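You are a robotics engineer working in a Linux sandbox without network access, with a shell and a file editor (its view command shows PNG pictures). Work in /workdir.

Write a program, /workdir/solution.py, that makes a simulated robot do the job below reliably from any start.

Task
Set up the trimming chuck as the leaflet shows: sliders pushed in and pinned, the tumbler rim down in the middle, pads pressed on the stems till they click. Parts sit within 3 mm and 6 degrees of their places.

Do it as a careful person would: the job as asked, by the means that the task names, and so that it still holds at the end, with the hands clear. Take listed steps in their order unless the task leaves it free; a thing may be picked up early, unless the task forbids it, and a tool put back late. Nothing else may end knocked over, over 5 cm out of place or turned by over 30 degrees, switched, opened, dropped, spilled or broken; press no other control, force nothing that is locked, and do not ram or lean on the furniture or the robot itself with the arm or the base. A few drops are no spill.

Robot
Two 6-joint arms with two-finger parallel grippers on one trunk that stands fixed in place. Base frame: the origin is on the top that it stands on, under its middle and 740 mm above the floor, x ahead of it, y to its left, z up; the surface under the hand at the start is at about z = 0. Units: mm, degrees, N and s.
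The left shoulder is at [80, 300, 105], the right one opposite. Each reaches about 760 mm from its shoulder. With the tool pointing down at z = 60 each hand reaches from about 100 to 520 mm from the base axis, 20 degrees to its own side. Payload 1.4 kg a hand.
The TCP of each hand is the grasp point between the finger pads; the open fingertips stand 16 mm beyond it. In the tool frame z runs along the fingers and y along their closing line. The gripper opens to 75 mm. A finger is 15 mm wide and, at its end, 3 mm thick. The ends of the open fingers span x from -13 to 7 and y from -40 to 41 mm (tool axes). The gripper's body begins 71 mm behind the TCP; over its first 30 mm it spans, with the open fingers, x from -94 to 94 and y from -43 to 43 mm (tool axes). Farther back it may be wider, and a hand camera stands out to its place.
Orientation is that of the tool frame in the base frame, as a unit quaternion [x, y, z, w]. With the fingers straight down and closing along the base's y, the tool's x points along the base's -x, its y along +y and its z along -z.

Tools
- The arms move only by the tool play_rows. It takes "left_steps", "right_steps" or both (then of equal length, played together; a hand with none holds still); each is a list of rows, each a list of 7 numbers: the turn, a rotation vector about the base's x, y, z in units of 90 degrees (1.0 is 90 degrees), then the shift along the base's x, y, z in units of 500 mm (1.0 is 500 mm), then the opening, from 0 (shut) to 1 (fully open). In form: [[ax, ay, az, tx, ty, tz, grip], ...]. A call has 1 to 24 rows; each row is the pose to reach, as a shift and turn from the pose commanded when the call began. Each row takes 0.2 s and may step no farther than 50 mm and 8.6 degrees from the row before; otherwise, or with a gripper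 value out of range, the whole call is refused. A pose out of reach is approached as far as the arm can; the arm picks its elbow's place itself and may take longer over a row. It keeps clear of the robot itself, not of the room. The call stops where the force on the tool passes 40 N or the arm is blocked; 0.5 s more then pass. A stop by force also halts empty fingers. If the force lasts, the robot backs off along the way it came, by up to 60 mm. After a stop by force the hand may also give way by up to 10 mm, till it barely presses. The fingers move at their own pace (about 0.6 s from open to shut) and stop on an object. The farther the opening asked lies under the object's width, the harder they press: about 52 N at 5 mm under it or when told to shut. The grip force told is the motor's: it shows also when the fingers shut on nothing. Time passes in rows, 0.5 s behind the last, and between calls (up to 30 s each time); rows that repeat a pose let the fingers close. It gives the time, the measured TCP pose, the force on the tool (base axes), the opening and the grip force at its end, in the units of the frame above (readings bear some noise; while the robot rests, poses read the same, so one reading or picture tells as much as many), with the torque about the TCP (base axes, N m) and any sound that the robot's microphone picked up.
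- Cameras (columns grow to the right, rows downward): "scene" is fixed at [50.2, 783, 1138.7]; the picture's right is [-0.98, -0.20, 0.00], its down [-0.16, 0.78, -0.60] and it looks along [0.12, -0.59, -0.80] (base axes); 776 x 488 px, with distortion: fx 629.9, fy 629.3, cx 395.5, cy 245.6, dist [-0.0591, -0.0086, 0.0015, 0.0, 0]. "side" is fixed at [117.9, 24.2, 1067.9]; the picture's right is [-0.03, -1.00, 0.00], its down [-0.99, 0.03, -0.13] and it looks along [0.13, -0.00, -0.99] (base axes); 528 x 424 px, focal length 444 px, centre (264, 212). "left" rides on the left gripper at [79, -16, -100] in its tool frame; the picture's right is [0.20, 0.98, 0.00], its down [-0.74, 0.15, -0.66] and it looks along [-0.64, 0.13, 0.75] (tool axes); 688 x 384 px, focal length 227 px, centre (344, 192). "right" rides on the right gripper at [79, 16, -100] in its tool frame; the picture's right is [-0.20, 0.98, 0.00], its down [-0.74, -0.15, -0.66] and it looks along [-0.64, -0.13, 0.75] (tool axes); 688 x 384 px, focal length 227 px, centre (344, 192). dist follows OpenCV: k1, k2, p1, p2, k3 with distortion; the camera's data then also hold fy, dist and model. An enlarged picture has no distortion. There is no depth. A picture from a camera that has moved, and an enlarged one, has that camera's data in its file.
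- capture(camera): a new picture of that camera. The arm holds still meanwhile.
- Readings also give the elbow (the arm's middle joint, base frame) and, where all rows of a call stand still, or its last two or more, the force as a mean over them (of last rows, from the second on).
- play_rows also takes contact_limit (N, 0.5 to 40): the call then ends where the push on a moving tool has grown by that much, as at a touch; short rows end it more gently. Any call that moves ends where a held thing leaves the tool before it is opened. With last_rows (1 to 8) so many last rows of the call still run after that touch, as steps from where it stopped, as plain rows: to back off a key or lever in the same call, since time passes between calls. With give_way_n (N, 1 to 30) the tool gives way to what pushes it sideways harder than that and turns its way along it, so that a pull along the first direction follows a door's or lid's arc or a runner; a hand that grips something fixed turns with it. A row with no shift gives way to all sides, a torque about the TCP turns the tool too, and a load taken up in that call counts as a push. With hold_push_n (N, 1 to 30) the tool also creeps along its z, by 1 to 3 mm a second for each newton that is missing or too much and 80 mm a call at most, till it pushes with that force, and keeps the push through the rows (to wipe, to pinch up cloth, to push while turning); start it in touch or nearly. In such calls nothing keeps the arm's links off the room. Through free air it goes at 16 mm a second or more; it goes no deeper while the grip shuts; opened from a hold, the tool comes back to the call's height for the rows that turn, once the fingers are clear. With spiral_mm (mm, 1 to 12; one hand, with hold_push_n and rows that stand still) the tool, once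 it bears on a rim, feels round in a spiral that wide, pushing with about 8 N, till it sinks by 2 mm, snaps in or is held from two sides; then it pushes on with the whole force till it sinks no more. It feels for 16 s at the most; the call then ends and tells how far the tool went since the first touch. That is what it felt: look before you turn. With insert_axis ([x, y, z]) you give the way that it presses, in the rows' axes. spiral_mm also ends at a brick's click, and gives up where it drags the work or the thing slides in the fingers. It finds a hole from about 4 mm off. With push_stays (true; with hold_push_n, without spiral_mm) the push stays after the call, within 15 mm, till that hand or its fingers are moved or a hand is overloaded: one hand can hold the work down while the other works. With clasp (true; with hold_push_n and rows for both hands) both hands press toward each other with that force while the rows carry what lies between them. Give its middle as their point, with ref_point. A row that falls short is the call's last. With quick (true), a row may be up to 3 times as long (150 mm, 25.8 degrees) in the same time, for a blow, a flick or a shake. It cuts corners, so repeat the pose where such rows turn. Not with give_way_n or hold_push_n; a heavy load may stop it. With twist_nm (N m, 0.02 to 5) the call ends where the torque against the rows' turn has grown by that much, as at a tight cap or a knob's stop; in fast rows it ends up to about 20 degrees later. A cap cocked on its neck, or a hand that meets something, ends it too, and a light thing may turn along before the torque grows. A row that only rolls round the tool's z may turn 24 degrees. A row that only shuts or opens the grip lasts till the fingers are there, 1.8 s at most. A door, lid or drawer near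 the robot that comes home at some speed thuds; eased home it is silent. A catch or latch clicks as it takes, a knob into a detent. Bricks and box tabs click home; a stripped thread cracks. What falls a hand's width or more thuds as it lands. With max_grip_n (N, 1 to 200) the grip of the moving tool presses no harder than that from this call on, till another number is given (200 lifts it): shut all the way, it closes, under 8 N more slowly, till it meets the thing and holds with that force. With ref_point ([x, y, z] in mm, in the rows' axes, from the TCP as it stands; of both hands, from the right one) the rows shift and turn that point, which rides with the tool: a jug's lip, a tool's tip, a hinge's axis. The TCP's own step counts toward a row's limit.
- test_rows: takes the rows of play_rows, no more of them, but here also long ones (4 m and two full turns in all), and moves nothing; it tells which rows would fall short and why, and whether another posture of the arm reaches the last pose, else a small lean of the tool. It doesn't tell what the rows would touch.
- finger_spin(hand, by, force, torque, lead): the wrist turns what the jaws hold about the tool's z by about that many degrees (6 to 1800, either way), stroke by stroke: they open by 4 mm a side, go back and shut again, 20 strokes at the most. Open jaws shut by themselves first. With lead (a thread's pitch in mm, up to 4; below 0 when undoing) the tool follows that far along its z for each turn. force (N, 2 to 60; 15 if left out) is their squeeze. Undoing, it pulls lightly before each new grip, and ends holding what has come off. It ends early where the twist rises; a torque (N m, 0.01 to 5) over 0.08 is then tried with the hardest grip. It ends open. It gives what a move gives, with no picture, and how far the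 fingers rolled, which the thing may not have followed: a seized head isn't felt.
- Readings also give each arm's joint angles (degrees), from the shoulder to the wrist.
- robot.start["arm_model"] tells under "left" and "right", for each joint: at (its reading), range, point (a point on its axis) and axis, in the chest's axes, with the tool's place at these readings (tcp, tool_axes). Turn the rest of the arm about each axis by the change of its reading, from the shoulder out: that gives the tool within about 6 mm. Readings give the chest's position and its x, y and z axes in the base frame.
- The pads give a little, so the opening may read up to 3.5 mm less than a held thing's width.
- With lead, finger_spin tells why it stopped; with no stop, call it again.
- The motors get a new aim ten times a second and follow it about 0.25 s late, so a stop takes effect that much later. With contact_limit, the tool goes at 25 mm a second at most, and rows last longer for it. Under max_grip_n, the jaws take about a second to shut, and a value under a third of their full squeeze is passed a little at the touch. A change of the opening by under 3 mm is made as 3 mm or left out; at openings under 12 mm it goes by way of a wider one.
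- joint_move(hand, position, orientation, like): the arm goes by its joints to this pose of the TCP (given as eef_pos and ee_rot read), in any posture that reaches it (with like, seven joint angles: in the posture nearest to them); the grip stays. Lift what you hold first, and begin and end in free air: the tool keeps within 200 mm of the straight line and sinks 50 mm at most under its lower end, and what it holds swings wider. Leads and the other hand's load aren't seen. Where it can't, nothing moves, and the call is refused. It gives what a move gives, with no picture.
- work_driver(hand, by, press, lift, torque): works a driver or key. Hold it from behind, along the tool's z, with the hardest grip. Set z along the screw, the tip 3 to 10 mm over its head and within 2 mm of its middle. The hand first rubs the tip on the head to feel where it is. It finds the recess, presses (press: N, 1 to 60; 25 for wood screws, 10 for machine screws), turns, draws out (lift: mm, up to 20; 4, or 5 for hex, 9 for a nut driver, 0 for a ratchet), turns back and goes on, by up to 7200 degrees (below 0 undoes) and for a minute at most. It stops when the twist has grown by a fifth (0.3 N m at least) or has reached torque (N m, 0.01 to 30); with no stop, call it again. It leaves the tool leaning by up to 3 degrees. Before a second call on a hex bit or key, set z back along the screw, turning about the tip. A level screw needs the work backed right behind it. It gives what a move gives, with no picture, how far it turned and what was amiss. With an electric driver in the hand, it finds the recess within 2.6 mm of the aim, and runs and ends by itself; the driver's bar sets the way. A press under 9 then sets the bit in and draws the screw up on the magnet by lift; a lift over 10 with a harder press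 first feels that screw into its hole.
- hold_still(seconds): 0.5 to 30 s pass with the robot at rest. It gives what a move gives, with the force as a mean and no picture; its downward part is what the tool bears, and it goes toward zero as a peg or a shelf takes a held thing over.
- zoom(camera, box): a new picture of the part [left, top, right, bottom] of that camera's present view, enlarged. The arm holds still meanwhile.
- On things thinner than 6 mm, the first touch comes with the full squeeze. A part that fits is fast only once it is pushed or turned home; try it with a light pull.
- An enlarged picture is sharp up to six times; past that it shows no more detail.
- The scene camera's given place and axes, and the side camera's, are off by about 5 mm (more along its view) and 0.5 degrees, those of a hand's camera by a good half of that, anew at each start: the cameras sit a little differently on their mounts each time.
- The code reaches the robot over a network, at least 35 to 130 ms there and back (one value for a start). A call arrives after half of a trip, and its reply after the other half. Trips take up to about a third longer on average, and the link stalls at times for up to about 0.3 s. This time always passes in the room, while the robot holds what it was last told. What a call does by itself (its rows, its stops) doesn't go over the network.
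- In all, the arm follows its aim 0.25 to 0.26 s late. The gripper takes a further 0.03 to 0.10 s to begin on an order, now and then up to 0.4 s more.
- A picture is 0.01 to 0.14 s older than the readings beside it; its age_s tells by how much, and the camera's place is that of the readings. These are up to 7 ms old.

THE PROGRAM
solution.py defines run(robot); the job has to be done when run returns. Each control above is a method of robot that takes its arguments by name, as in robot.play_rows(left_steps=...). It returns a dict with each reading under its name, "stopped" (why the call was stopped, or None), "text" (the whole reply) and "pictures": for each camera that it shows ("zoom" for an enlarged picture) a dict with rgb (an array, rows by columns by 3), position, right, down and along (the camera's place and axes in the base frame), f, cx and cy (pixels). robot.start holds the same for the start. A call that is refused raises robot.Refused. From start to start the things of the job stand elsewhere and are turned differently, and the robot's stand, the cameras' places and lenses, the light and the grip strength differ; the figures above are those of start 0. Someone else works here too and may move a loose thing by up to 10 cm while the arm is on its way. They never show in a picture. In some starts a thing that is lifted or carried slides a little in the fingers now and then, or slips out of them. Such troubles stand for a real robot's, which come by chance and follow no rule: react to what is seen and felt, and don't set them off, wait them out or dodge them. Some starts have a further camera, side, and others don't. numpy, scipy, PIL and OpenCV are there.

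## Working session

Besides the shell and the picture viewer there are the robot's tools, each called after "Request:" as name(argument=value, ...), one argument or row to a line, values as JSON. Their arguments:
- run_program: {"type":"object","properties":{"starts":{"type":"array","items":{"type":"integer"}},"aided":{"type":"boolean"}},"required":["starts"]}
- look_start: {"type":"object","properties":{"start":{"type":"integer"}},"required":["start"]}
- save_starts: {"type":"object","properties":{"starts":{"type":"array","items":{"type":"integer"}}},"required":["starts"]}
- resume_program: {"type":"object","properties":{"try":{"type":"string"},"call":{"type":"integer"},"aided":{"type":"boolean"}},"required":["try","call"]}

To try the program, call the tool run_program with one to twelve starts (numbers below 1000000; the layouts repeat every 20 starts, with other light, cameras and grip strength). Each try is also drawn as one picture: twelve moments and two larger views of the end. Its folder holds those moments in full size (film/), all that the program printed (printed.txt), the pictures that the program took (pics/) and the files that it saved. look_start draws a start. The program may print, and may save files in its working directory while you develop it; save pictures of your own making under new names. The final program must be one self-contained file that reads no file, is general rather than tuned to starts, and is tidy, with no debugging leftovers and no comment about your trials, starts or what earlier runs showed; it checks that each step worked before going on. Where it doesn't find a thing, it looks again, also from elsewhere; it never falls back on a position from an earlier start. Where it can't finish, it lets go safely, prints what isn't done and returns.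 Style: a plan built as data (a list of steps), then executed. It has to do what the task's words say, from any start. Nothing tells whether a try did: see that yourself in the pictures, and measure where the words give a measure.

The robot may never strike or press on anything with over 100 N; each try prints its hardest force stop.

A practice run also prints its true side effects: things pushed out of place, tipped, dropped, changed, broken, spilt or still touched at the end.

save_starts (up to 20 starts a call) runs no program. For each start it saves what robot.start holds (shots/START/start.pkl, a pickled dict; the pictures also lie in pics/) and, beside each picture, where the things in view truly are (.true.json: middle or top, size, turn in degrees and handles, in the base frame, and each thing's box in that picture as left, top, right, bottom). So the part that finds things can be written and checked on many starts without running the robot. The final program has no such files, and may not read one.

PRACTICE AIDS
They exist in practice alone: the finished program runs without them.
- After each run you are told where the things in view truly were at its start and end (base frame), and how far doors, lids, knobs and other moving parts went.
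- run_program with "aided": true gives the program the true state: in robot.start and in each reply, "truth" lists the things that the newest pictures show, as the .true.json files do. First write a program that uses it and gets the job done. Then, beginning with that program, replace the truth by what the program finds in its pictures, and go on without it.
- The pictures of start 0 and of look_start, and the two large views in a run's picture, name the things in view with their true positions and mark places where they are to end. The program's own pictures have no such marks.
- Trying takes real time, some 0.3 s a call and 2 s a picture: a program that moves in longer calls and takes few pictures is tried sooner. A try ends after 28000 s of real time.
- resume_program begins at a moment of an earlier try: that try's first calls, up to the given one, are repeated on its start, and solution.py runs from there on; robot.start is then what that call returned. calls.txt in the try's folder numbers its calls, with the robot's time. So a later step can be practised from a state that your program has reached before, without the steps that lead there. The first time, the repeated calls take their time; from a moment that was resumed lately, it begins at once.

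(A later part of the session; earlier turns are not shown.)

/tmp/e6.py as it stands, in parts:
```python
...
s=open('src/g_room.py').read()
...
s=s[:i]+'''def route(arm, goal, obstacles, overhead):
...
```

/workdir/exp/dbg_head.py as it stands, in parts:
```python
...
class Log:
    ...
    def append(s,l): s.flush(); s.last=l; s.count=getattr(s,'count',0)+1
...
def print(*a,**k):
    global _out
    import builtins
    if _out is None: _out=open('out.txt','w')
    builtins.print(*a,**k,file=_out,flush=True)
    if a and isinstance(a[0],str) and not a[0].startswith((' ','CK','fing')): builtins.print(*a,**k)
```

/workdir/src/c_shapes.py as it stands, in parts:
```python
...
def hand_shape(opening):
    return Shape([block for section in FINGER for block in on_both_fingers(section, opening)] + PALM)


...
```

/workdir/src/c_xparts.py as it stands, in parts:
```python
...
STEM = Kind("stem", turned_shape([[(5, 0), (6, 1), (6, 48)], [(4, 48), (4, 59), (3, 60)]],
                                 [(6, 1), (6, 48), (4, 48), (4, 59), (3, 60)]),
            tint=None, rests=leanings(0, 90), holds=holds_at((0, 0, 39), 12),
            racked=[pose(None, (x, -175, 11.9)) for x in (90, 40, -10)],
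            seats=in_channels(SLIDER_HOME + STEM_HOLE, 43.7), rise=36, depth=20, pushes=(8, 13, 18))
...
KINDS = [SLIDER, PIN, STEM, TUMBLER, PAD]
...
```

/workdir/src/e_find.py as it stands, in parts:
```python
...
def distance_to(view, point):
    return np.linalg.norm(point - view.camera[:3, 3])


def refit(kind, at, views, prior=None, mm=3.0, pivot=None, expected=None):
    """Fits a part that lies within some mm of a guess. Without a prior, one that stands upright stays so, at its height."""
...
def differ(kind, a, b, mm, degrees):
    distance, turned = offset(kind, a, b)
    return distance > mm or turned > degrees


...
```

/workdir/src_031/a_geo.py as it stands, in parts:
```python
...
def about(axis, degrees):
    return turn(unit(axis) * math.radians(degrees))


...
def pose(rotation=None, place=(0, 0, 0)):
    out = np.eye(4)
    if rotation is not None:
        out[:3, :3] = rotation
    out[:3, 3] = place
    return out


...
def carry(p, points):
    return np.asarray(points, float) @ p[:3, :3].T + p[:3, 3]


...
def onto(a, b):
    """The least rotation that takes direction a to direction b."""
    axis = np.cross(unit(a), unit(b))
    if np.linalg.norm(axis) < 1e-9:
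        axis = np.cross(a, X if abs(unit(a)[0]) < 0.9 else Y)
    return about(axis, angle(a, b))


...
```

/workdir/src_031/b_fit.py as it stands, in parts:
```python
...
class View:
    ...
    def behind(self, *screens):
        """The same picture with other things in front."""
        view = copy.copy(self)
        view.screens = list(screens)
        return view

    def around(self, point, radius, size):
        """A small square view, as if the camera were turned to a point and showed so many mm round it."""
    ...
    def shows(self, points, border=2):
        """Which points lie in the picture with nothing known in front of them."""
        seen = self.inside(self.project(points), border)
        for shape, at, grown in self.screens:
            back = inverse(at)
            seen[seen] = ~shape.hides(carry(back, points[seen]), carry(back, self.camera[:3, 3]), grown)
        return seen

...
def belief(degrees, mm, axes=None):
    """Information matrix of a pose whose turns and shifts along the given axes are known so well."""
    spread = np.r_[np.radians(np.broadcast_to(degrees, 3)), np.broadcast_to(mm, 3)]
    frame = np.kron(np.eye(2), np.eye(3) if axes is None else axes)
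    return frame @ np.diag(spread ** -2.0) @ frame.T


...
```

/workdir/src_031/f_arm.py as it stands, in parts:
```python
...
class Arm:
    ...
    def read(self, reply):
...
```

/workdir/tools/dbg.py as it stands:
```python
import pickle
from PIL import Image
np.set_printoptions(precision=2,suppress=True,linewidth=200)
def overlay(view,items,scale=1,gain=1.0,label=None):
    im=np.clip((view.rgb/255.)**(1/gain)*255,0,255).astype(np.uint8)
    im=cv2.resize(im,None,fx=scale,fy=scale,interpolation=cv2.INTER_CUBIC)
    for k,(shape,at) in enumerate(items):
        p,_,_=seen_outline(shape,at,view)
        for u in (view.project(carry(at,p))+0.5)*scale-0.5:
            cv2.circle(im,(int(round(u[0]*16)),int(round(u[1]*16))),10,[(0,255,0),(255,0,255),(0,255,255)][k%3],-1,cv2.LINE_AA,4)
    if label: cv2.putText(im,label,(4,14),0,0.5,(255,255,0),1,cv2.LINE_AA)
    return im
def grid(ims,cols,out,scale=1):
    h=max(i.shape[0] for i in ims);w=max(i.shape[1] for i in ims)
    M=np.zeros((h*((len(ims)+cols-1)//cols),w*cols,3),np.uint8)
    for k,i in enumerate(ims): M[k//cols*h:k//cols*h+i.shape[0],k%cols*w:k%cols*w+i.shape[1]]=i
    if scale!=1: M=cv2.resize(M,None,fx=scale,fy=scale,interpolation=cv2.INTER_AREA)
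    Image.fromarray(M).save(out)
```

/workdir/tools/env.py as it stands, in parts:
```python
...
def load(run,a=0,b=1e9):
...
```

Request:
run_program(
  starts=[1,2,4,13,15],
)

```text
start 1: the program ran to its end; ended at 726 s after 475 calls; force stops 0; side effects: none; picture: runs/034_start1/film.png
truly, at the start (base frame, mm): jaw slider middle [488.0, 234.0, 26.0], turned -165.0 degrees; locking pin middle [445.0, 315.0, 30.0], turned -90.0 degrees; jaw stem middle [445.0, -125.0, 42.0], turned -90.0 degrees; jaw slider middle [360.0, 225.0, 26.0], turned 0.0 degrees; locking pin middle [390.0, 315.0, 30.0], turned -90.0 degrees; jaw stem middle [395.0, -125.0, 42.0], turned -90.0 degrees; jaw slider middle [244.0, 226.0, 26.0], turned 11.0 degrees; locking pin middle [335.0, 315.0, 30.0], turned -90.0 degrees; jaw stem middle [345.0, -125.0, 42.0], turned -90.0 degrees; upturned tumbler middle [175.0, -100.0, 43.0], turned 138.0 degrees; jaw pad middle [478.0, -255.0, 22.0], turned -180.0 degrees; jaw pad middle [315.0, -259.0, 22.0], turned -73.0 degrees; jaw pad middle [314.0, -205.0, 22.0], turned 90.0 degrees; chuck plate middle [355.0, 50.0, 28.0], turned -90.0 degrees; chuck board middle [355.0, 50.0, 14.0], turned -90.0 degrees; chuck leaflet middle [637.0, 82.0, 133.0], turned -91.0 degrees
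truly, at the end (base frame, mm): jaw slider middle [325.0, 101.0, 50.0], turned 119.0 degrees; locking pin middle [318.0, 114.0, 46.0], turned -146.0 degrees; jaw stem middle [396.0, 50.0, 74.0], turned -90.0 degrees; jaw slider middle [414.0, 50.0, 50.0], turned 0.0 degrees; locking pin middle [429.0, 50.0, 46.0], turned -88.0 degrees; jaw stem middle [335.0, 85.0, 74.0], turned 85.0 degrees; jaw slider middle [325.0, -1.0, 50.0], turned -120.0 degrees; locking pin middle [318.0, -14.0, 46.0], turned 150.0 degrees; jaw stem middle [334.0, 14.0, 74.0], turned -75.0 degrees; upturned tumbler middle [354.0, 50.0, 71.0], turned 154.0 degrees; jaw pad middle [396.0, 50.0, 102.0], turned -157.0 degrees; jaw pad middle [334.0, 14.0, 102.0], turned -33.0 degrees; jaw pad middle [335.0, 85.0, 102.0], turned 107.0 degrees; orange t-shirt middle [364.0, 632.0, 32.0], its own corners (two of the hem, then the upper outer ends) [[359.0, 711.0, 1.0], [369.0, 639.0, 1.0], [266.0, 582.0, 1.0], [441.0, 687.0, 1.0]], the middle of its top edge [342.0, 548.0, 5.0], 21% lying open; chuck plate middle [355.0, 50.0, 28.0], turned -90.0 degrees; chuck board middle [355.0, 50.0, 14.0], turned -90.0 degrees
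DROP stem [-28.73  27.82 132.56]
Trouble with 'set stem 2 in its slider': the right arm was stopped: the thing left the tool
The stem has slipped out of the right hand.
DROP stem [  22.57 -256.44  124.1 ]
Trouble with 'set stem 2 in its slider': the right arm was stopped: the thing left the tool
The stem has slipped out of the right hand.
The chuck is set up.

start 2: the program ran to its end; ended at 1316 s after 1121 calls; force stops 0; side effects: none; picture: runs/034_start2/film.png
truly, at the start (base frame, mm): jaw slider middle [448.0, 225.0, 26.0], turned 0.0 degrees; locking pin middle [488.0, 301.0, 29.0], turned -27.0 degrees; jaw stem middle [445.0, -125.0, 42.0], turned -90.0 degrees; jaw slider middle [360.0, 225.0, 26.0], turned 0.0 degrees; locking pin middle [390.0, 315.0, 30.0], turned -90.0 degrees; jaw stem middle [395.0, -125.0, 42.0], turned -90.0 degrees; jaw slider middle [272.0, 225.0, 26.0], turned 0.0 degrees; locking pin middle [335.0, 315.0, 30.0], turned -90.0 degrees; jaw stem middle [345.0, -125.0, 42.0], turned -90.0 degrees; upturned tumbler middle [260.0, -140.0, 55.0], turned -90.0 degrees; jaw pad middle [406.0, -192.0, 22.0], turned -161.0 degrees; jaw pad middle [341.0, -272.0, 16.0], turned 88.0 degrees; jaw pad middle [314.0, -205.0, 22.0], turned 90.0 degrees; chuck plate middle [355.0, 50.0, 28.0], turned -90.0 degrees; chuck board middle [355.0, 50.0, 14.0], turned -90.0 degrees; chuck leaflet middle [626.0, 85.0, 133.0], turned -86.0 degrees
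truly, at the end (base frame, mm): jaw slider middle [414.0, 50.0, 50.0], turned 1.0 degrees; locking pin middle [318.0, 114.0, 46.0], turned -93.0 degrees; jaw stem middle [334.0, 85.0, 74.0], turned -45.0 degrees; jaw slider middle [325.0, -2.0, 50.0], turned -120.0 degrees; locking pin middle [429.0, 50.0, 46.0], turned -98.0 degrees; jaw stem middle [356.0, 57.0, 39.0], turned 61.0 degrees; jaw slider middle [325.0, 101.0, 50.0], turned 120.0 degrees; locking pin middle [318.0, -14.0, 46.0], turned 159.0 degrees; jaw stem middle [334.0, 14.0, 74.0], turned -31.0 degrees; upturned tumbler middle [260.0, -140.0, 55.0], turned -90.0 degrees; jaw pad middle [406.0, -192.0, 22.0], turned -161.0 degrees; jaw pad middle [341.0, -272.0, 16.0], turned 88.0 degrees; jaw pad middle [314.0, -205.0, 22.0], turned 90.0 degrees; orange t-shirt middle [364.0, 632.0, 32.0], its own corners (two of the hem, then the upper outer ends) [[359.0, 711.0, 1.0], [369.0, 639.0, 1.0], [266.0, 582.0, 1.0], [441.0, 687.0, 1.0]], the middle of its top edge [342.0, 548.0, 5.0], 21% lying open; chuck plate middle [355.0, 50.0, 28.0], turned -90.0 degrees; chuck board middle [355.0, 50.0, 14.0], turned -90.0 degrees
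DROP stem [-16.55 -83.01 156.83]
Trouble with 'set stem 1 in its slider': the right arm was stopped: the thing left the tool
The stem has slipped out of the right hand.
DROP stem [-25.9 -10.4 162.9]
Trouble with 'set stem 1 in its slider': the left arm was stopped: the thing left the tool
The stem has slipped out of the left hand.
solution.py:1100: RuntimeWarning: invalid value encountered in divide
  across /= np.linalg.norm(across, axis=1, keepdims=True)
Trouble with 'set stem 3 in its slider': no hand can bring a stem to its place
Trouble with 'set stem 3 in its slider': no hand can bring a stem to its place
Trouble with 'set stem 3 in its slider': no hand can bring a stem to its place
Trouble with 'set stem 3 in its slider': no hand can bring a stem to its place
Trouble with 'set stem 3 in its slider': no hand can bring a stem to its place
Trouble with 'set stem 3 in its slider': no hand can bring a stem to its place
Trouble with 'set stem 3 in its slider': no hand can bring a stem to its place
Trouble with 'set stem 3 in its slider': no hand can bring a stem to its place
Trouble with 'set stem 3 in its slider': no hand can bring a stem to its place
Trouble with 'set stem 3 in its slider': no hand can bring a stem to its place
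Trouble with 'set stem 3 in its slider': no hand can bring a stem to its place
Not done: set stem 3 in its slider; set the tumbler rim down in the middle; press pad 1 on till it clicks; press pad 2 on till it clicks; press pad 3 on till it clicks; check the chuck

start 4: the program ran to its end; ended at 837 s after 666 calls; force stops 0; side effects: none; picture: runs/034_start4/film.png
truly, at the start (base frame, mm): jaw slider middle [453.0, 232.0, 26.0], turned 111.0 degrees; locking pin middle [445.0, 315.0, 30.0], turned -90.0 degrees; jaw stem middle [445.0, -125.0, 42.0], turned -90.0 degrees; jaw slider middle [368.0, 262.0, 26.0], turned 76.0 degrees; locking pin middle [390.0, 315.0, 30.0], turned -90.0 degrees; jaw stem middle [395.0, -125.0, 42.0], turned -90.0 degrees; jaw slider middle [219.0, 242.0, 26.0], turned 126.0 degrees; locking pin middle [335.0, 315.0, 30.0], turned -90.0 degrees; jaw stem middle [345.0, -125.0, 42.0], turned -90.0 degrees; upturned tumbler middle [182.0, -137.0, 43.0], turned 89.0 degrees; jaw pad middle [450.0, -205.0, 22.0], turned 90.0 degrees; jaw pad middle [493.0, -271.0, 17.0], turned -155.0 degrees; jaw pad middle [310.0, -236.0, 22.0], turned 14.0 degrees; chuck plate middle [355.0, 50.0, 28.0], turned -90.0 degrees; chuck leaflet middle [638.0, 164.0, 133.0], turned -91.0 degrees; chuck board middle [355.0, 50.0, 14.0], turned -90.0 degrees
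truly, at the end (base frame, mm): jaw slider middle [325.0, -2.0, 50.0], turned -120.0 degrees; locking pin middle [318.0, 115.0, 46.0], turned -156.0 degrees; jaw stem middle [259.0, -164.0, 18.0], turned 0.0 degrees; jaw slider middle [414.0, 50.0, 50.0], turned 0.0 degrees; locking pin middle [429.0, 50.0, 46.0], turned -101.0 degrees; jaw stem middle [333.0, 14.0, 74.0], turned -60.0 degrees; jaw slider middle [326.0, 101.0, 50.0], turned 120.0 degrees; locking pin middle [318.0, -14.0, 46.0], turned 158.0 degrees; jaw stem middle [289.0, -127.0, 18.0], turned -87.0 degrees; upturned tumbler middle [182.0, -137.0, 43.0], turned 89.0 degrees; jaw pad middle [450.0, -205.0, 22.0], turned 90.0 degrees; jaw pad middle [492.0, -271.0, 17.0], turned -155.0 degrees; jaw pad middle [310.0, -236.0, 22.0], turned 14.0 degrees; chuck plate middle [355.0, 50.0, 28.0], turned -90.0 degrees; chuck board middle [355.0, 50.0, 14.0], turned -90.0 degrees
DROP stem [ -33.22 -184.51  145.66]
Trouble with 'set stem 1 in its slider': the right arm was stopped: the thing left the tool
The stem has slipped out of the right hand.
solution.py:1100: RuntimeWarning: invalid value encountered in divide
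  across /= np.linalg.norm(across, axis=1, keepdims=True)
DROP stem [  47.86 -126.78  165.45]
Trouble with 'set stem 2 in its slider': the right arm was stopped: the thing left the tool
The stem has slipped out of the right hand.
Trouble with 'set stem 2 in its slider': no hand can bring a stem to its place
Trouble with 'set stem 2 in its slider': there is no place for the stem
Trouble with 'set stem 2 in its slider': there is no place for the stem
Trouble with 'set stem 2 in its slider': there is no place for the stem
Trouble with 'set stem 2 in its slider': there is no place for the stem
Trouble with 'set stem 2 in its slider': there is no place for the stem
Trouble with 'put down what is held': there is no place for the stem
Trouble with 'put down what is held': there is no place for the stem
Not done: set stem 2 in its slider; set stem 3 in its slider; set the tumbler rim down in the middle; press pad 1 on till it clicks; press pad 2 on till it clicks; press pad 3 on till it clicks; check the chuck

start 13: the program ran to its end; ended at 5114 s after 5128 calls; force stops 0; side effects: none; picture: runs/034_start13/film.png
truly, at the start (base frame, mm): jaw slider middle [398.0, 225.0, 26.0], turned 0.0 degrees; locking pin middle [395.0, 315.0, 30.0], turned -90.0 degrees; jaw stem middle [395.0, -125.0, 42.0], turned -90.0 degrees; jaw slider middle [305.0, 205.0, 26.0], turned -165.0 degrees; locking pin middle [340.0, 315.0, 30.0], turned -90.0 degrees; jaw stem middle [345.0, -125.0, 42.0], turned -90.0 degrees; jaw slider middle [138.0, 230.0, 14.0], turned 84.0 degrees; locking pin middle [285.0, 315.0, 30.0], turned -90.0 degrees; jaw stem middle [295.0, -125.0, 42.0], turned -90.0 degrees; upturned tumbler middle [210.0, -140.0, 55.0],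 turned -90.0 degrees; jaw pad middle [442.0, -236.0, 22.0], turned 19.0 degrees; jaw pad middle [332.0, -205.0, 22.0], turned 90.0 degrees; jaw pad middle [264.0, -205.0, 22.0], turned 90.0 degrees; chuck plate middle [305.0, 50.0, 28.0], turned -90.0 degrees; chuck board middle [305.0, 50.0, 14.0], turned -90.0 degrees; chuck leaflet middle [589.0, 34.0, 133.0], turned -89.0 degrees
truly, at the end (base frame, mm): jaw slider middle [275.0, -1.0, 50.0], turned -120.0 degrees; locking pin middle [268.0, 114.0, 46.0], turned -151.0 degrees; jaw stem middle [325.0, 91.0, 40.0], turned -53.0 degrees; jaw slider middle [275.0, 102.0, 50.0], turned 120.0 degrees; locking pin middle [268.0, -14.0, 46.0], turned 162.0 degrees; jaw stem middle [284.0, 15.0, 74.0], turned -61.0 degrees; jaw slider middle [364.0, 50.0, 50.0], turned 0.0 degrees; locking pin middle [379.0, 50.0, 46.0], turned -91.0 degrees; jaw stem middle [346.0, 50.0, 74.0], turned 109.0 degrees; upturned tumbler middle [210.0, -140.0, 55.0], turned -90.0 degrees; jaw pad middle [442.0, -236.0, 22.0], turned 19.0 degrees; jaw pad middle [332.0, -205.0, 22.0], turned 90.0 degrees; jaw pad middle [264.0, -205.0, 22.0], turned 90.0 degrees; orange t-shirt middle [314.0, 632.0, 32.0], its own corners (two of the hem, then the upper outer ends) [[309.0, 711.0, 1.0], [319.0, 639.0, 1.0], [216.0, 582.0, 1.0], [391.0, 687.0, 1.0]], the middle of its top edge [292.0, 548.0, 5.0], 21% lying open; chuck plate middle [305.0, 50.0, 28.0], turned -90.0 degrees; chuck board middle [305.0, 50.0, 14.0], turned -90.0 degrees
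DROP stem [-25.28  34.65 133.1 ]
Trouble with 'set stem 2 in its slider': the right arm was stopped: the thing left the tool
The stem has slipped out of the right hand.
DROP stem [-16.17 -59.64 167.7 ]
Trouble with 'set stem 2 in its slider': the left arm was stopped: the thing left the tool
The stem has slipped out of the left hand.
solution.py:1100: RuntimeWarning: invalid value encountered in divide
  across /= np.linalg.norm(across, axis=1, keepdims=True)
Trouble with 'set stem 3 in its slider': a stem is nowhere to be seen
Trouble with 'set stem 3 in its slider': a stem is nowhere to be seen
Trouble with 'set stem 3 in its slider': no hand can bring a stem to its place
Trouble with 'set stem 3 in its slider': the right arm was stopped: out of reach
Not done: set stem 3 in its slider; set the tumbler rim down in the middle; press pad 1 on till it clicks; press pad 2 on till it clicks; press pad 3 on till it clicks; check the chuck

start 15: the program ran to its end; ended at 3359 s after 3636 calls; force stops 0; side effects: none; picture: runs/034_start15/film.png
truly, at the start (base frame, mm): jaw slider middle [490.0, 204.0, 26.0], turned -5.0 degrees; locking pin middle [445.0, 265.0, 30.0], turned -90.0 degrees; jaw stem middle [445.0, -175.0, 42.0], turned -90.0 degrees; jaw slider middle [363.0, 204.0, 26.0], turned -105.0 degrees; locking pin middle [390.0, 265.0, 30.0], turned -90.0 degrees; jaw stem middle [395.0, -175.0, 42.0], turned -90.0 degrees; jaw slider middle [296.0, 173.0, 26.0], turned 16.0 degrees; locking pin middle [335.0, 265.0, 30.0], turned -90.0 degrees; jaw stem middle [345.0, -175.0, 42.0], turned -90.0 degrees; upturned tumbler middle [167.0, -172.0, 43.0], turned -133.0 degrees; jaw pad middle [450.0, -255.0, 22.0], turned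 90.0 degrees; jaw pad middle [473.0, -306.0, 22.0], turned 174.0 degrees; jaw pad middle [314.0, -263.0, 22.0], turned 128.0 degrees; orange t-shirt middle [364.0, 582.0, 32.0], its own corners (two of the hem, then the upper outer ends) [[359.0, 661.0, 1.0], [369.0, 589.0, 1.0], [266.0, 532.0, 1.0], [441.0, 637.0, 1.0]], the middle of its top edge [342.0, 498.0, 5.0], 21% lying open; chuck plate middle [355.0, 0.0, 28.0], turned -90.0 degrees; chuck board middle [355.0, 0.0, 14.0], turned -90.0 degrees
truly, at the end (base frame, mm): jaw slider middle [414.0, 0.0, 50.0], turned 0.0 degrees; locking pin middle [429.0, 0.0, 46.0], turned -86.0 degrees; jaw stem middle [259.0, -150.0, 18.0], turned 30.0 degrees; jaw slider middle [325.0, 51.0, 50.0], turned 120.0 degrees; locking pin middle [318.0, 64.0, 46.0], turned -151.0 degrees; jaw stem middle [334.0, 35.0, 74.0], turned -30.0 degrees; jaw slider middle [325.0, -52.0, 50.0], turned -119.0 degrees; locking pin middle [318.0, -64.0, 46.0], turned 158.0 degrees; jaw stem middle [351.0, 11.0, 39.0], turned -81.0 degrees; upturned tumbler middle [259.0, -216.0, 55.0], turned -160.0 degrees; jaw pad middle [450.0, -255.0, 22.0], turned 90.0 degrees; jaw pad middle [473.0, -306.0, 22.0], turned 174.0 degrees; jaw pad middle [314.0, -263.0, 22.0], turned 128.0 degrees; orange t-shirt middle [364.0, 582.0, 32.0], its own corners (two of the hem, then the upper outer ends) [[359.0, 661.0, 1.0], [369.0, 589.0, 1.0], [266.0, 532.0, 1.0], [441.0, 637.0, 1.0]], the middle of its top edge [342.0, 498.0, 5.0], 21% lying open; chuck plate middle [355.0, 0.0, 28.0], turned -90.0 degrees; chuck board middle [355.0, 0.0, 14.0], turned -90.0 degrees
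DROP stem [-21.12 -35.87 103.16]
Trouble with 'set stem 1 in its slider': the right arm was stopped: the thing left the tool
The stem has slipped out of the right hand.
Trouble with 'set stem 1 in its slider': no hand can bring a stem to its place
Trouble with 'set stem 1 in its slider': no hand can bring a stem to its place
solution.py:1100: RuntimeWarning: invalid value encountered in divide
  across /= np.linalg.norm(across, axis=1, keepdims=True)
DROP stem [ 46.39 -81.04 160.94]
Trouble with 'set stem 1 in its slider': the right arm was stopped: the thing left the tool
The stem has slipped out of the right hand.
Trouble with 'set stem 1 in its slider': no hand can bring a stem to its place
Trouble with 'set stem 1 in its slider': no hand can bring a stem to its place
Trouble with 'set stem 2 in its slider': the left arm was stopped: out of reach
Not done: set stem 2 in its slider; set stem 3 in its slider; set the tumbler rim down in the middle; press pad 1 on till it clicks; press pad 2 on till it clicks; press pad 3 on till it clicks; check the chuck
```

```bash
cd /workdir; f(){ grep -v "approach\|   id \|slid \|press \|held at" runs/034_start$1/out.txt | grep -A4000 -m1 "DROP stem" | awk '/stem\? /{if($NF<0.6)next} /search/{s++; next} {if(s)printf("  (%d searches)\n",s); s=0; print}' | cut -c1-130 | head -$2; }; echo ==2; f 2 48; echo ==4; f 4 62
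```

```text
==2
DROP stem [-16.55 -83.01 156.83]
Trouble with 'set stem 1 in its slider': the right arm was stopped: the thing left the tool
The stem has slipped out of the right hand.
  (3 searches)
   stem? [ 15. -67.  34.] tilt 91 merit 0.96
 take stem [ 14.59 -66.96  34.16] left to None cost 29.5 lean 90
   study stem [ 14.88 -66.74  32.98] tilt 89 merit 0.68 first 0.83 
   study stem [ 14.99 -66.65  33.12] tilt 89 merit 0.58 first 0.73 
   closed 10.8 53.4 [-0.72  0.   -0.13]
DROP stem [-25.9 -10.4 162.9]
Trouble with 'set stem 1 in its slider': the left arm was stopped: the thing left the tool
The stem has slipped out of the left hand.
  (3 searches)
   stem? [90. 15. 65.] tilt 0 merit 0.80
 take stem [90.29 15.09 64.89] left to 1 cost 3.3 lean 10
   study stem [21.41 13.07 34.66] tilt 89 merit 0.10 first 0.25 
CK 268 look 58 t=387 cpu=63 MB 199
  (7 searches)
   stem? [ 1.  7. 36.] tilt 85 merit 0.65
  (14 searches)
   stem? [138. -27.  20.] tilt 93 merit 0.65
  (11 searches)
   stem? [ -19. -184.   56.] tilt 0 merit 0.63
  (35 searches)
 take stem [ -10.  -175.    41.9] right to 2 cost 2.5 lean 10
   study stem [ -10.   -174.92   41.89] tilt 0 merit 0.76 first 0.91 
   study stem [ -10.03 -174.93   41.9 ] tilt 0 merit 0.74 first 0.89 
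   closed 10.8 53.5 [-0.28  0.   -0.28]
   regard 0.92 232 [-0.2  -0.1  -0.81] [-0.24  0.16  0.04] trim [ 0.17 -0.62  0.06]
 put stem 2 [-20.5  -35.51  43.7 ] tilt 0
   regard 0.92 233 [ 0.01 -0.    0.11] [ 0.01  0.19 -0.  ] trim [-0.09  0.03 -0.68]
   regard 0.93 157 [-0.18 -0.02  0.08] [ 0.12 -0.29 -0.02] trim [-0.62  0.85  0.41]
   study stem [-20.63 -35.36  73.57] tilt 0 merit 0.69 first 0.84 seat 2 True [-0.16 -0.19 -0.13] 0.2
CK 656 look 121 t=753 cpu=171 MB 206
 take stem [  90.  -175.    41.9] right to 1 cost 2.8 lean 20
   study stem [  90.1  -174.85   41.85] tilt 0 merit 0.79 first 0.94 
   study stem [  90.25 -174.88   41.82] tilt 0 merit 0.80 first 0.95 
   closed 10.8 53.8 [-0.98  0.   -0.99]
   regard 0.94 231 [-0.08 -0.13 -0.32] [ 0.07  0.18 -0.02] trim [-0.12 -0.97 -0.48]
 put stem 1 [-20.5   35.51  43.7 ] tilt 0
   regard 0.94 233 [ 0.1   0.02 -0.06] [-0.06  0.23  0.02] trim [ 0.39  0.2  -0.79]
   regard 0.88 146 [-0.17 -0.04 -0.14] [ 0.06 -1.25 -0.02] trim [-0.3   0.2   0.76]
   study stem [-20.5   35.56  73.66] tilt 1 merit 0.76 first 0.91 seat 1 True [ 0.26 -0.56 -0.03] 1.1
CK 682 look 127 t=787 cpu=173 MB 212
  (18 searches)
   stem? [125.  15.  18.] tilt 89 merit 0.69
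  (8 searches)
   stem? [126. -39.  17.] tilt 91 merit 0.70
==4
DROP stem [ -33.22 -184.51  145.66]
Trouble with 'set stem 1 in its slider': the right arm was stopped: the thing left the tool
The stem has slipped out of the right hand.
  (5 searches)
   stem? [ -71. -187.   17.] tilt 90 merit 0.66
  (12 searches)
   stem? [-135. -135.   20.] tilt 91 merit 0.65
  (6 searches)
   stem? [ -64. -279.   19.] tilt 91 merit 0.64
  (2 searches)
   stem? [ -54. -181.   16.] tilt 88 merit 0.73
 take stem [  40.  -175.    41.9] right to 2 cost 2.3 lean 10
   study stem [  40.15 -174.92   41.86] tilt 0 merit 0.78 first 0.93 
   study stem [  40.41 -174.8    41.66] tilt 0 merit 0.80 first 0.95 
   closed 10.8 52.3 [-0.64  0.   -0.99]
   regard 0.96 240 [-0.02 -0.09 -0.16] [ 0.24  0.26 -0.04] trim [-0.11 -0.23  0.05]
 put stem 2 [-20.5  -35.51  43.7 ] tilt 0
   regard 0.96 240 [ 0.05  0.02 -0.06] [-0.05  0.    0.01] trim [ 0.54 -0.11 -0.89]
   regard 0.94 161 [-0.07 -0.03 -0.04] [ 0.01 -0.36 -0.  ] trim [-1.01  0.23  0.6 ]
   study stem [-21.4  -35.71  73.36] tilt 0 merit 0.79 first 0.94 seat 2 True [ 0.44 -0.65 -0.34] 0.4
CK 407 look 81 t=490 cpu=90 MB 199
 take stem [  90.  -175.    41.9] right to 1 cost 2.7 lean 20
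   study stem [  90.39 -174.86   41.77] tilt 0 merit 0.80 first 0.95 
   study stem [  90.28 -174.88   41.92] tilt 0 merit 0.80 first 0.95 
   closed 10.9 51.8 [-0.66  0.    0.96]
DROP stem [  47.86 -126.78  165.45]
Trouble with 'set stem 2 in its slider': the right arm was stopped: the thing left the tool
The stem has slipped out of the right hand.
  (4 searches)
   stem? [-12. -77.  36.] tilt 88 merit 0.71
 take stem [-11.85 -76.63  36.48] right to None cost 10.0 lean 88
   study stem [ 32.26 -16.45  71.94] tilt 0 merit 0.33 first 0.48 
CK 448 look 89 t=538 cpu=109 MB 241
  (9 searches)
   stem? [164.  23.   8.] tilt 88 merit 0.61
  (1 searches)
   stem? [  84. -101.   19.] tilt 86 merit 0.79
 take stem [  84.11 -100.6    18.75] right to None cost 8.6 lean 86
   study stem [  80.3  -101.41   17.34] tilt 89 merit 0.17 first 0.32 
CK 508 look 100 t=600 cpu=147 MB 244
  (2 searches)
   stem? [  72. -106.   19.] tilt 91 merit 0.60
   stem? [  83. -110.   19.] tilt 91 merit 0.93
 take stem [  82.98 -110.29   18.62] right to None cost 35.9 lean 100
   study stem [  83.63 -109.89   17.3 ] tilt 89 merit 0.66 first 0.81 
   study stem [  83.83 -109.98   17.37] tilt 89 merit 0.78 first 0.93 
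   closed 10.7 51.6 [-0.54  0.   -0.07]
   regard 0.80 138 [ 0.46 -0.09 -0.71] [-0.03  0.4  -0.17] trim [-0.22 -0.25  0.06]
 put stem None [ -95. -245.   18.] tilt 90
   study stem [ -99.35 -219.04   21.57] tilt 94 merit 0.26 first 0.41 
CK 538 look 106 t=648 cpu=166 MB 244
  (1 searches)
   stem? [ -65. -180.   17.] tilt 91 merit 0.69
  (2 searches)
   stem? [ -97. -216.   18.] tilt 92 merit 0.75
 take stem [ -96.98 -216.25   17.52] right to None cost 10.0 lean 92
   study stem [ -37.06 -163.27   17.71] tilt 90 merit 0.34 first 0.49 
CK 556 look 110 t=685 cpu=196 MB 240
  (5 searches)
   stem? [-102. -217.   20.] tilt 92 merit 0.69
  (1 searches)
   stem? [ -66. -180.   18.] tilt 91 merit 0.72
```

```bash
cd /workdir && cat > /tmp/t.py <<'E'
exec(open('/workdir/tools/env.py').read())
ims=[]
def crop(l,p):
    v=l['views'][0]; s=v.around(np.array(p,float),60,300); s.rgb=np.clip(s.rgb,0,255).astype(np.uint8); s.screens=[]
    return overlay(s,[],gain=1.2,label='%d d%.0f'%(l['n'],distance_to(v,np.array(p))))
for run,a,b,p in (('034_start2',262,420,(1,7,39)),('034_start4',215,380,(-66,-177,18)),('034_start13',330,480,(20,41,40))):
    L=[l for l in load(run,a,b) if l['views'][0].shows(np.array([p],float),20)[0]]
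    L=sorted(L,key=lambda l:distance_to(l['views'][0],np.array(p)))[:12:3]
    ims+=[crop(l,p) for l in L]
grid(ims,4,'v/a.png',1)
E
python3 /tmp/t.py
```

```text
(no output)
```

View /workdir/v/a.png

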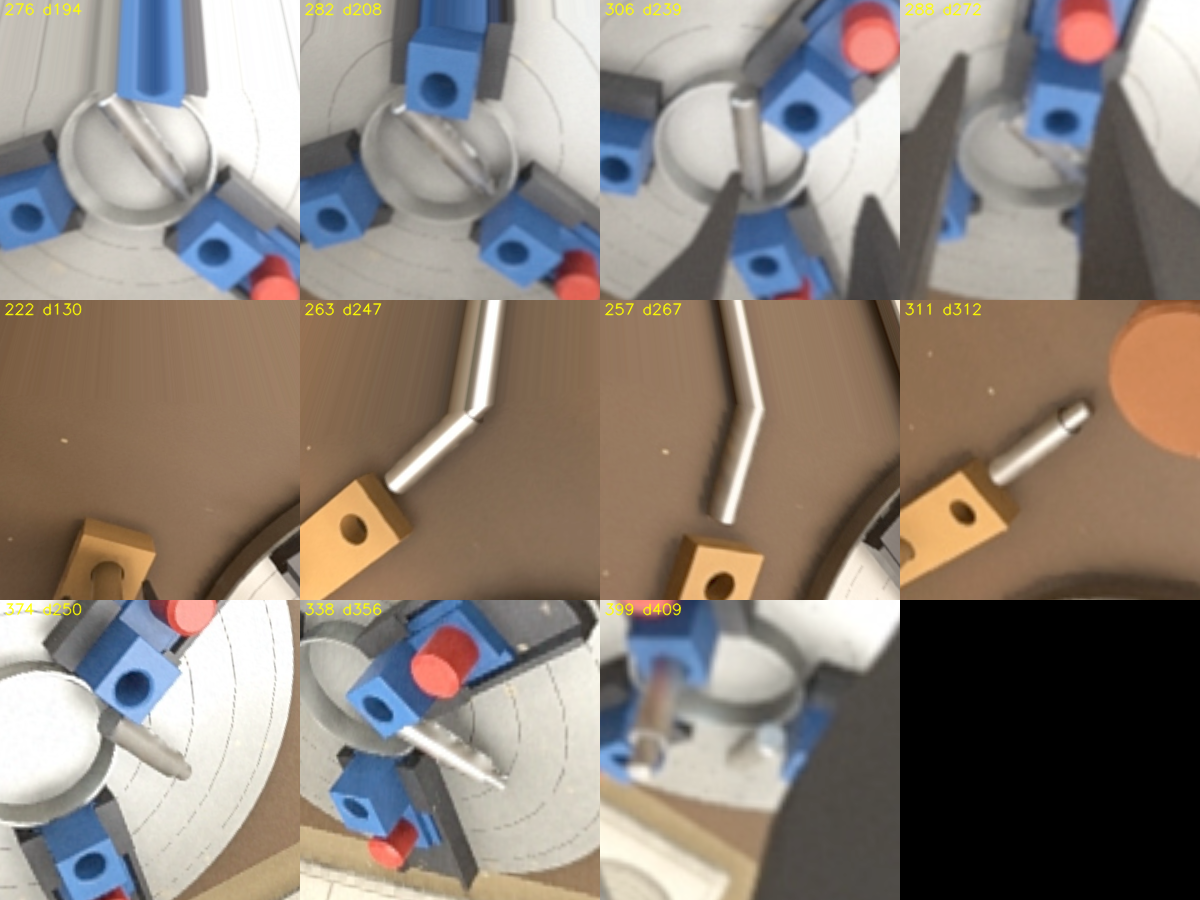

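```bash
cd /workdir && grep -c "stem?" runs/02[0-9]_*/out.txt runs/03[012]_*/out.txt | grep -v ":0"; for f in runs/02[789]_*/out.txt runs/03[012]_*/out.txt; do awk -v f=$f '/^CK/{ck=$2} / take /{t=$2; n[t]++} /gone|merit 0\.[0-4][0-9] first|merit -/{print substr(f,6,14), "after", t, n[t], $0}' $f; done | cut -c1-140; for f in runs/03[01]_*/out.txt; do grep -A3 -m1 "gone" $f | cut -c1-100; done | head -30
```

```text
runs/032_start15/out.txt:112
027_start56/ou after pad 2    id tumbler new [-75. 197.  43.] tilt 0 merit -0.00 views 1
027_start63/ou after pin 3    id tumbler new [  3. 239.  61.] tilt 16 merit -0.10 views 1
027_start63/ou after pad 1    study pad [ -40.81 -255.29   21.75] tilt 0 merit 0.40 first 0.00 
028_start66/ou after      gone pin [ 35.44 265.56  29.15]
028_start67/ou after slider 2    study slider [  5.28 175.28  25.54] tilt 0 merit 0.40 first 0.02 
028_start67/ou after pin 3    gone pin [112.21 288.06  19.95]
029_start41/ou after slider 1    gone pin [ 90.54 265.17  29.3 ]
029_start44/ou after slider 3    study slider [ 13.38 211.8   25.78] tilt 0 merit 0.40 first 0.01 
030_start54/ou after slider 2    study slider [123.26 209.55  25.25] tilt 0 merit 0.40 first 0.00 
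030_start58/ou after      gone pin [ 35.42 265.54  29.12]
030_start60/ou after slider 3    gone pin [ 34.92 265.15  29.31]
030_start62/ou after slider 2    id tumbler new [ -2. 319.  43.] tilt 0 merit -0.06 views 1
030_start62/ou after pin 1    gone pin [133.05 251.58  28.32]
031_start102/o after pad 1    study pad [ -40.94 -255.05   21.84] tilt 0 merit 0.40 first -0.02 
031_start102/o after pad 3    gone pad [ -70.63 -261.62   21.66]
031_start103/o after pin 3    id tumbler new [  0. 233.  61.] tilt 16 merit -0.02 views 1
031_start103/o after stem 2    id tumbler new [-76. 258.  42.] tilt 0 merit -0.00 views 1
031_start103/o after stem 2    id tumbler new [-77. 255.  43.] tilt 0 merit -0.00 views 1
031_start103/o after stem 2    id tumbler new [-84. 244.  42.] tilt 0 merit -0.00 views 1
031_start103/o after stem 2    id tumbler new [-76. 254.  43.] tilt 0 merit -0.00 views 1
031_start103/o after tumbler 1    id tumbler new [-83. 211.  42.] tilt 0 merit -0.00 views 1
031_start103/o after pad 1    id tumbler new [-23. 293.  49.] tilt 16 merit -0.29 views 1
031_start104/o after slider 3    study slider [ 13.83 211.69  25.92] tilt 0 merit 0.40 first 0.01 
031_start106/o after tumbler 1    id pin new [ 55. -24.  45.] tilt 90 merit -0.04 views 1
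032_start1/out after slider 1    study slider [-111.35  175.7    25.3 ] tilt 0 merit 0.40 first 0.02 
032_start1/out after slider 3    gone pin [112.02 288.22  19.32]
032_start13/ou after slider 4    gone pin [ 90.56 265.59  29.21]
032_start2/out after slider 2    study slider [ 93.15 175.43  25.88] tilt 0 merit 0.40 first 0.00 
032_start2/out after slider 3    gone slider [ 44.33 184.2   25.67]
032_start4/out after slider 5    gone pin [ 89.9  265.16  29.13]
   gone pin [ 35.42 265.54  29.12]
   id tumbler new [-141. -218.   43.] tilt 0 merit 0.80 views 1
   id pad new [ -41. -255.   22.] tilt 0 merit 0.87 views 1
   id pad new [  11. -296.   22.] tilt 0 merit 0.90 views 1
   gone pin [ 34.92 265.15  29.31]
   closed 21.3 51.9 [0.3  0.   0.35]
   regard 0.82 222 [ 0.06  0.13 -1.22] [ 0.09  0.2  -0.2 ] trim [ 0.33  0.99 -0.47]
 put slider 2 [-29.5 -51.1  35.8] tilt 0
   gone pin [133.05 251.58  28.32]
   id tumbler new [ 11. 556.  49.] tilt 17 merit 0.18 views 1
   closed 16.4 53.9 [-0.34  0.    0.27]
   regard 0.83 103 [-0.29  0.13  0.05] [-0.16 -0.81 -0.  ] trim [ 0.16  0.44 -0.03]
   gone pad [ -70.63 -261.62   21.66]
   id pad known [ -14. -322.   16.] tilt 31 merit 0.84 views 3
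   study pad [ -14.5  -321.86   15.99] tilt 31 merit 0.84 first 0.91 
   closed 30.7 53.4 [0.26 0.   0.93]
```

```bash
cd /workdir && grep -n "DROP\|^CK" runs/034_start13/out.txt | sed -n 8,18p | cut -c1-60; grep -n "DROP\|^CK\| take\| put" runs/034_start15/out.txt | sed -n 19,60p | cut -c1-90; cat > /tmp/mk.py <<'E'
exec(open('/workdir/tools/env.py').read())
K={k.name:k for k in KINDS}
def screens(l,v):
    return v.behind((hand_shape(round(l['width'])),l['tool'],1.0),*[(K[n].shape,at,.3) for n,at,m,seat,held in l['parts'] if n!='stem' or seat is not None or any(not differ(STEM,at,h,4,8) for h in STEM.racked)])
cases=[]
for run,a,b,p in (('034_start2',262,1100,(1,7,39)),('034_start4',215,600,(-66,-177,18)),('034_start4',425,520,(83.8,-110,18)),('034_start4',535,600,(-96,-214,18)),('034_start13',330,1500,(20,41,40)),('032_start15',275,560,(2,-3,39)),('034_start15',2000,3600,(-4,11,39)),('034_start15',2500,3600,(-96,-150,18))):
    p=np.array(p,float)
    L=[l for l in load(run,a,b) if screens(l,l['views'][0]).shows(p[None],30)[0] and distance_to(l['views'][0],p)<290]
    V=[screens(l,l['views'][0]) for l in L]
    if not V: print(run,p,'none'); continue
    near=sorted(V,key=lambda v:distance_to(v,p))[:8]
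    fits=[refit(STEM,pose(onto(Z,d),p-30*d),near,belief(6,0.7)) for yaw in range(0,360,10) for t in ((90,) if p[2]<30 else (80,100)) for d in [about(Z,yaw)@about(Y,t)@Z]]
    f=max(fits,key=lambda f:f.support); print(run,len(V),p,carry(f.at,STEM.shape.middle).round(1),f.at[:3,2].round(2),round(f.support,2))
    V=V[::len(V)//25+1]
    cases.append((run,f.at,[(v.rgb,v.f,v.cx,v.cy,v.camera,v.cast,[(('hand',round(l['width'])) if i==0 else next(k.name for k in KINDS if k.shape is s),at,g) for i,(s,at,g) in enumerate(v.screens)]) for v,l in zip(V,L[::len(L)//25+1])]))
pickle.dump(cases,open('/workdir/tools/stemcases.pkl','wb'))
E
python3 /tmp/mk.py
```

```text
140:CK 235 look 53 t=358 cpu=44 MB 198
145:DROP stem [-25.28  34.65 133.1 ]
512:DROP stem [-16.17 -59.64 167.7 ]
877:CK 1168 look 200 t=1289 cpu=277 MB 205
994:CK 1311 look 224 t=1417 cpu=327 MB 228
1054:CK 1383 look 237 t=1482 cpu=357 MB 233
1164:CK 1516 look 260 t=1594 cpu=403 MB 235
2479:CK 3140 look 516 t=3167 cpu=824 MB 239
2722:CK 3430 look 564 t=3441 cpu=916 MB 240
3397:CK 4269 look 698 t=4252 cpu=1164 MB 229
3637:CK 4569 look 746 t=4551 cpu=1253 MB 230
140:CK 241 look 58 t=365 cpu=47 MB 204
141: take stem [ -10.  -175.    41.9] right to 2 cost 2.1 lean 10
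146: put stem 2 [-20.5  -35.51  43.7 ] tilt 0
149:DROP stem [-21.12 -35.87 103.16]
662: take stem [  90.  -175.    41.9] right to 0 cost 3.4 lean 20
667:DROP stem [ 46.39 -81.04 160.94]
729: take stem [ 58.99 -78.2   34.42] right to None cost 31.1 lean 80
731:CK 992 look 182 t=998 cpu=283 MB 241
1093: take stem [  40.  -175.    41.9] right to 1 cost 4.2 lean 20
1098: put stem 1 [-20.5   35.51  43.7 ] tilt 0
1110:CK 1468 look 260 t=1429 cpu=438 MB 240
1111: take stem [ 123.13 -195.08   17.77] right to None cost 30.0 lean 90
1113:CK 1472 look 261 t=1439 cpu=443 MB 240
1831: take tumbler [-187.71 -171.76   42.66] right to None cost 2.2 lean 0
1836: put tumbler None [ -95. -215.   12.] tilt 0
1839:CK 2376 look 406 t=2213 cpu=685 MB 238
1840: take stem [-142.7  -111.08    7.14] left to None cost 12.9 lean 92
1842:CK 2381 look 407 t=2234 cpu=697 MB 241
2155: take stem [-13.58  11.26  36.62] left to None cost 10.1 lean 83
2157:CK 2780 look 470 t=2577 cpu=806 MB 244
2473: take stem [ 80.24 -70.25  34.23] right to None cost 33.1 lean 100
2480: put stem None [ -80.   -175.98   18.  ] tilt 90
2483:CK 3203 look 536 t=2933 cpu=912 MB 244
2740: take stem [ -94.82 -150.63   18.91] left to 0 cost 14.5 lean 45
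2743:CK 3524 look 589 t=3210 cpu=1001 MB 244
2744: take stem [ -90.69 -158.26   18.16] right to None cost 31.6 lean 90
2746:CK 3529 look 590 t=3225 cpu=1008 MB 244
2747: take stem [ -96.23 -149.54   16.9 ] right to None cost 30.1 lean 90
2749:CK 3532 look 591 t=3233 cpu=1013 MB 244
2812: take stem [ -96.12 -162.97   18.49] right to None cost 32.5 lean 90
2814:CK 3610 look 605 t=3301 cpu=1050 MB 238
2827: take stem [ -95.77 -150.55   18.52] left to 0 cost 16.0 lean 55
2829:CK 3629 look 609 t=3323 cpu=1057 MB 238
2830: take stem [ -94.66 -151.43   16.79] right to None cost 37.7 lean 90
2832:CK 3634 look 610 t=3350 cpu=1073 MB 238
2833:CK 3636 look 610 t=3359 cpu=1073 MB 238
034_start2 47 [ 1.  7. 39.] [ 0.4  7.5 38.6] [ 0.92 -0.35 -0.18] 0.58
034_start4 18 [ -66. -177.   18.] [ -65.5 -176.8   18.3] [-1.   -0.05 -0.01] 0.39
034_start4 11 [  83.8 -110.    18. ] [  83.3 -110.2   17.7] [0.91 0.41 0.03] 0.48
034_start4 8 [ -96. -214.   18.] [ -98.1 -214.5   17.8] [0.03 1.   0.01] 0.59
034_start13 39 [20. 41. 40.] [19.2 41.1 40.2] [ 0.84  0.46 -0.29] 0.81
032_start15 44 [ 2. -3. 39.] [ 1.9 -3.3 38.8] [ 0.69  0.68 -0.24] 0.83
034_start15 43 [-4. 11. 39.] [-3.9 10.4 39.2] [ 0.97  0.02 -0.26] 0.76
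034_start15 21 [ -96. -150.   18.] [ -95.3 -149.9   18. ] [-0.5   0.86  0.  ] 0.47
```

```bash
cd /workdir && sed -n 2740,2750p runs/034_start15/out.txt | cut -c1-100; sed -n 2827,2832p runs/034_start15/out.txt | cut -c1-100; cat > /tmp/t.py <<'E'
exec(open('/workdir/tools/env.py').read())
ims=[]
for run,a,b in (('034_start15',3521,3529),('034_start15',3626,3634),('034_start4',511,538),('034_start2',228,246)):
    for l in load(run,a,b):
        if 'fitted' in l and len(ims)<9 and not any(p[4] for p in l['parts']):
            ims.append(cv2.resize(overlay(l['views'][-1],[(STEM.shape,at) for n,at in l['fitted']],gain=1.2,label=run[4:]+' %d'%l['n']),(688,384),interpolation=cv2.INTER_AREA))
grid(ims,3,'v/a.png',.7)
E
python3 /tmp/t.py
```

```text
 take stem [ -94.82 -150.63   18.91] left to 0 cost 14.5 lean 45
   study stem [ -94.63 -151.33   17.41] tilt 90 merit 0.75 first 0.90 
   study stem [ -90.69 -158.26   18.16] tilt 90 merit 0.77 first 0.92 
CK 3524 look 589 t=3210 cpu=1001 MB 244
 take stem [ -90.69 -158.26   18.16] right to None cost 31.6 lean 90
   study stem [ -96.23 -149.54   16.9 ] tilt 90 merit 0.64 first 0.79 
CK 3529 look 590 t=3225 cpu=1008 MB 244
 take stem [ -96.23 -149.54   16.9 ] right to None cost 30.1 lean 90
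   study stem [ -95.9  -149.77   17.49] tilt 90 merit 0.49 first 0.64 
CK 3532 look 591 t=3233 cpu=1013 MB 244
  search [-100. -140.   24.] right 337 ['stem']
 take stem [ -95.77 -150.55   18.52] left to 0 cost 16.0 lean 55
   study stem [ -94.66 -151.43   16.79] tilt 90 merit 0.72 first 0.87 
CK 3629 look 609 t=3323 cpu=1057 MB 238
 take stem [ -94.66 -151.43   16.79] right to None cost 37.7 lean 90
   study stem [ -95.9 -149.8   17.6] tilt 90 merit 0.50 first 0.65 
CK 3634 look 610 t=3350 cpu=1073 MB 238
```

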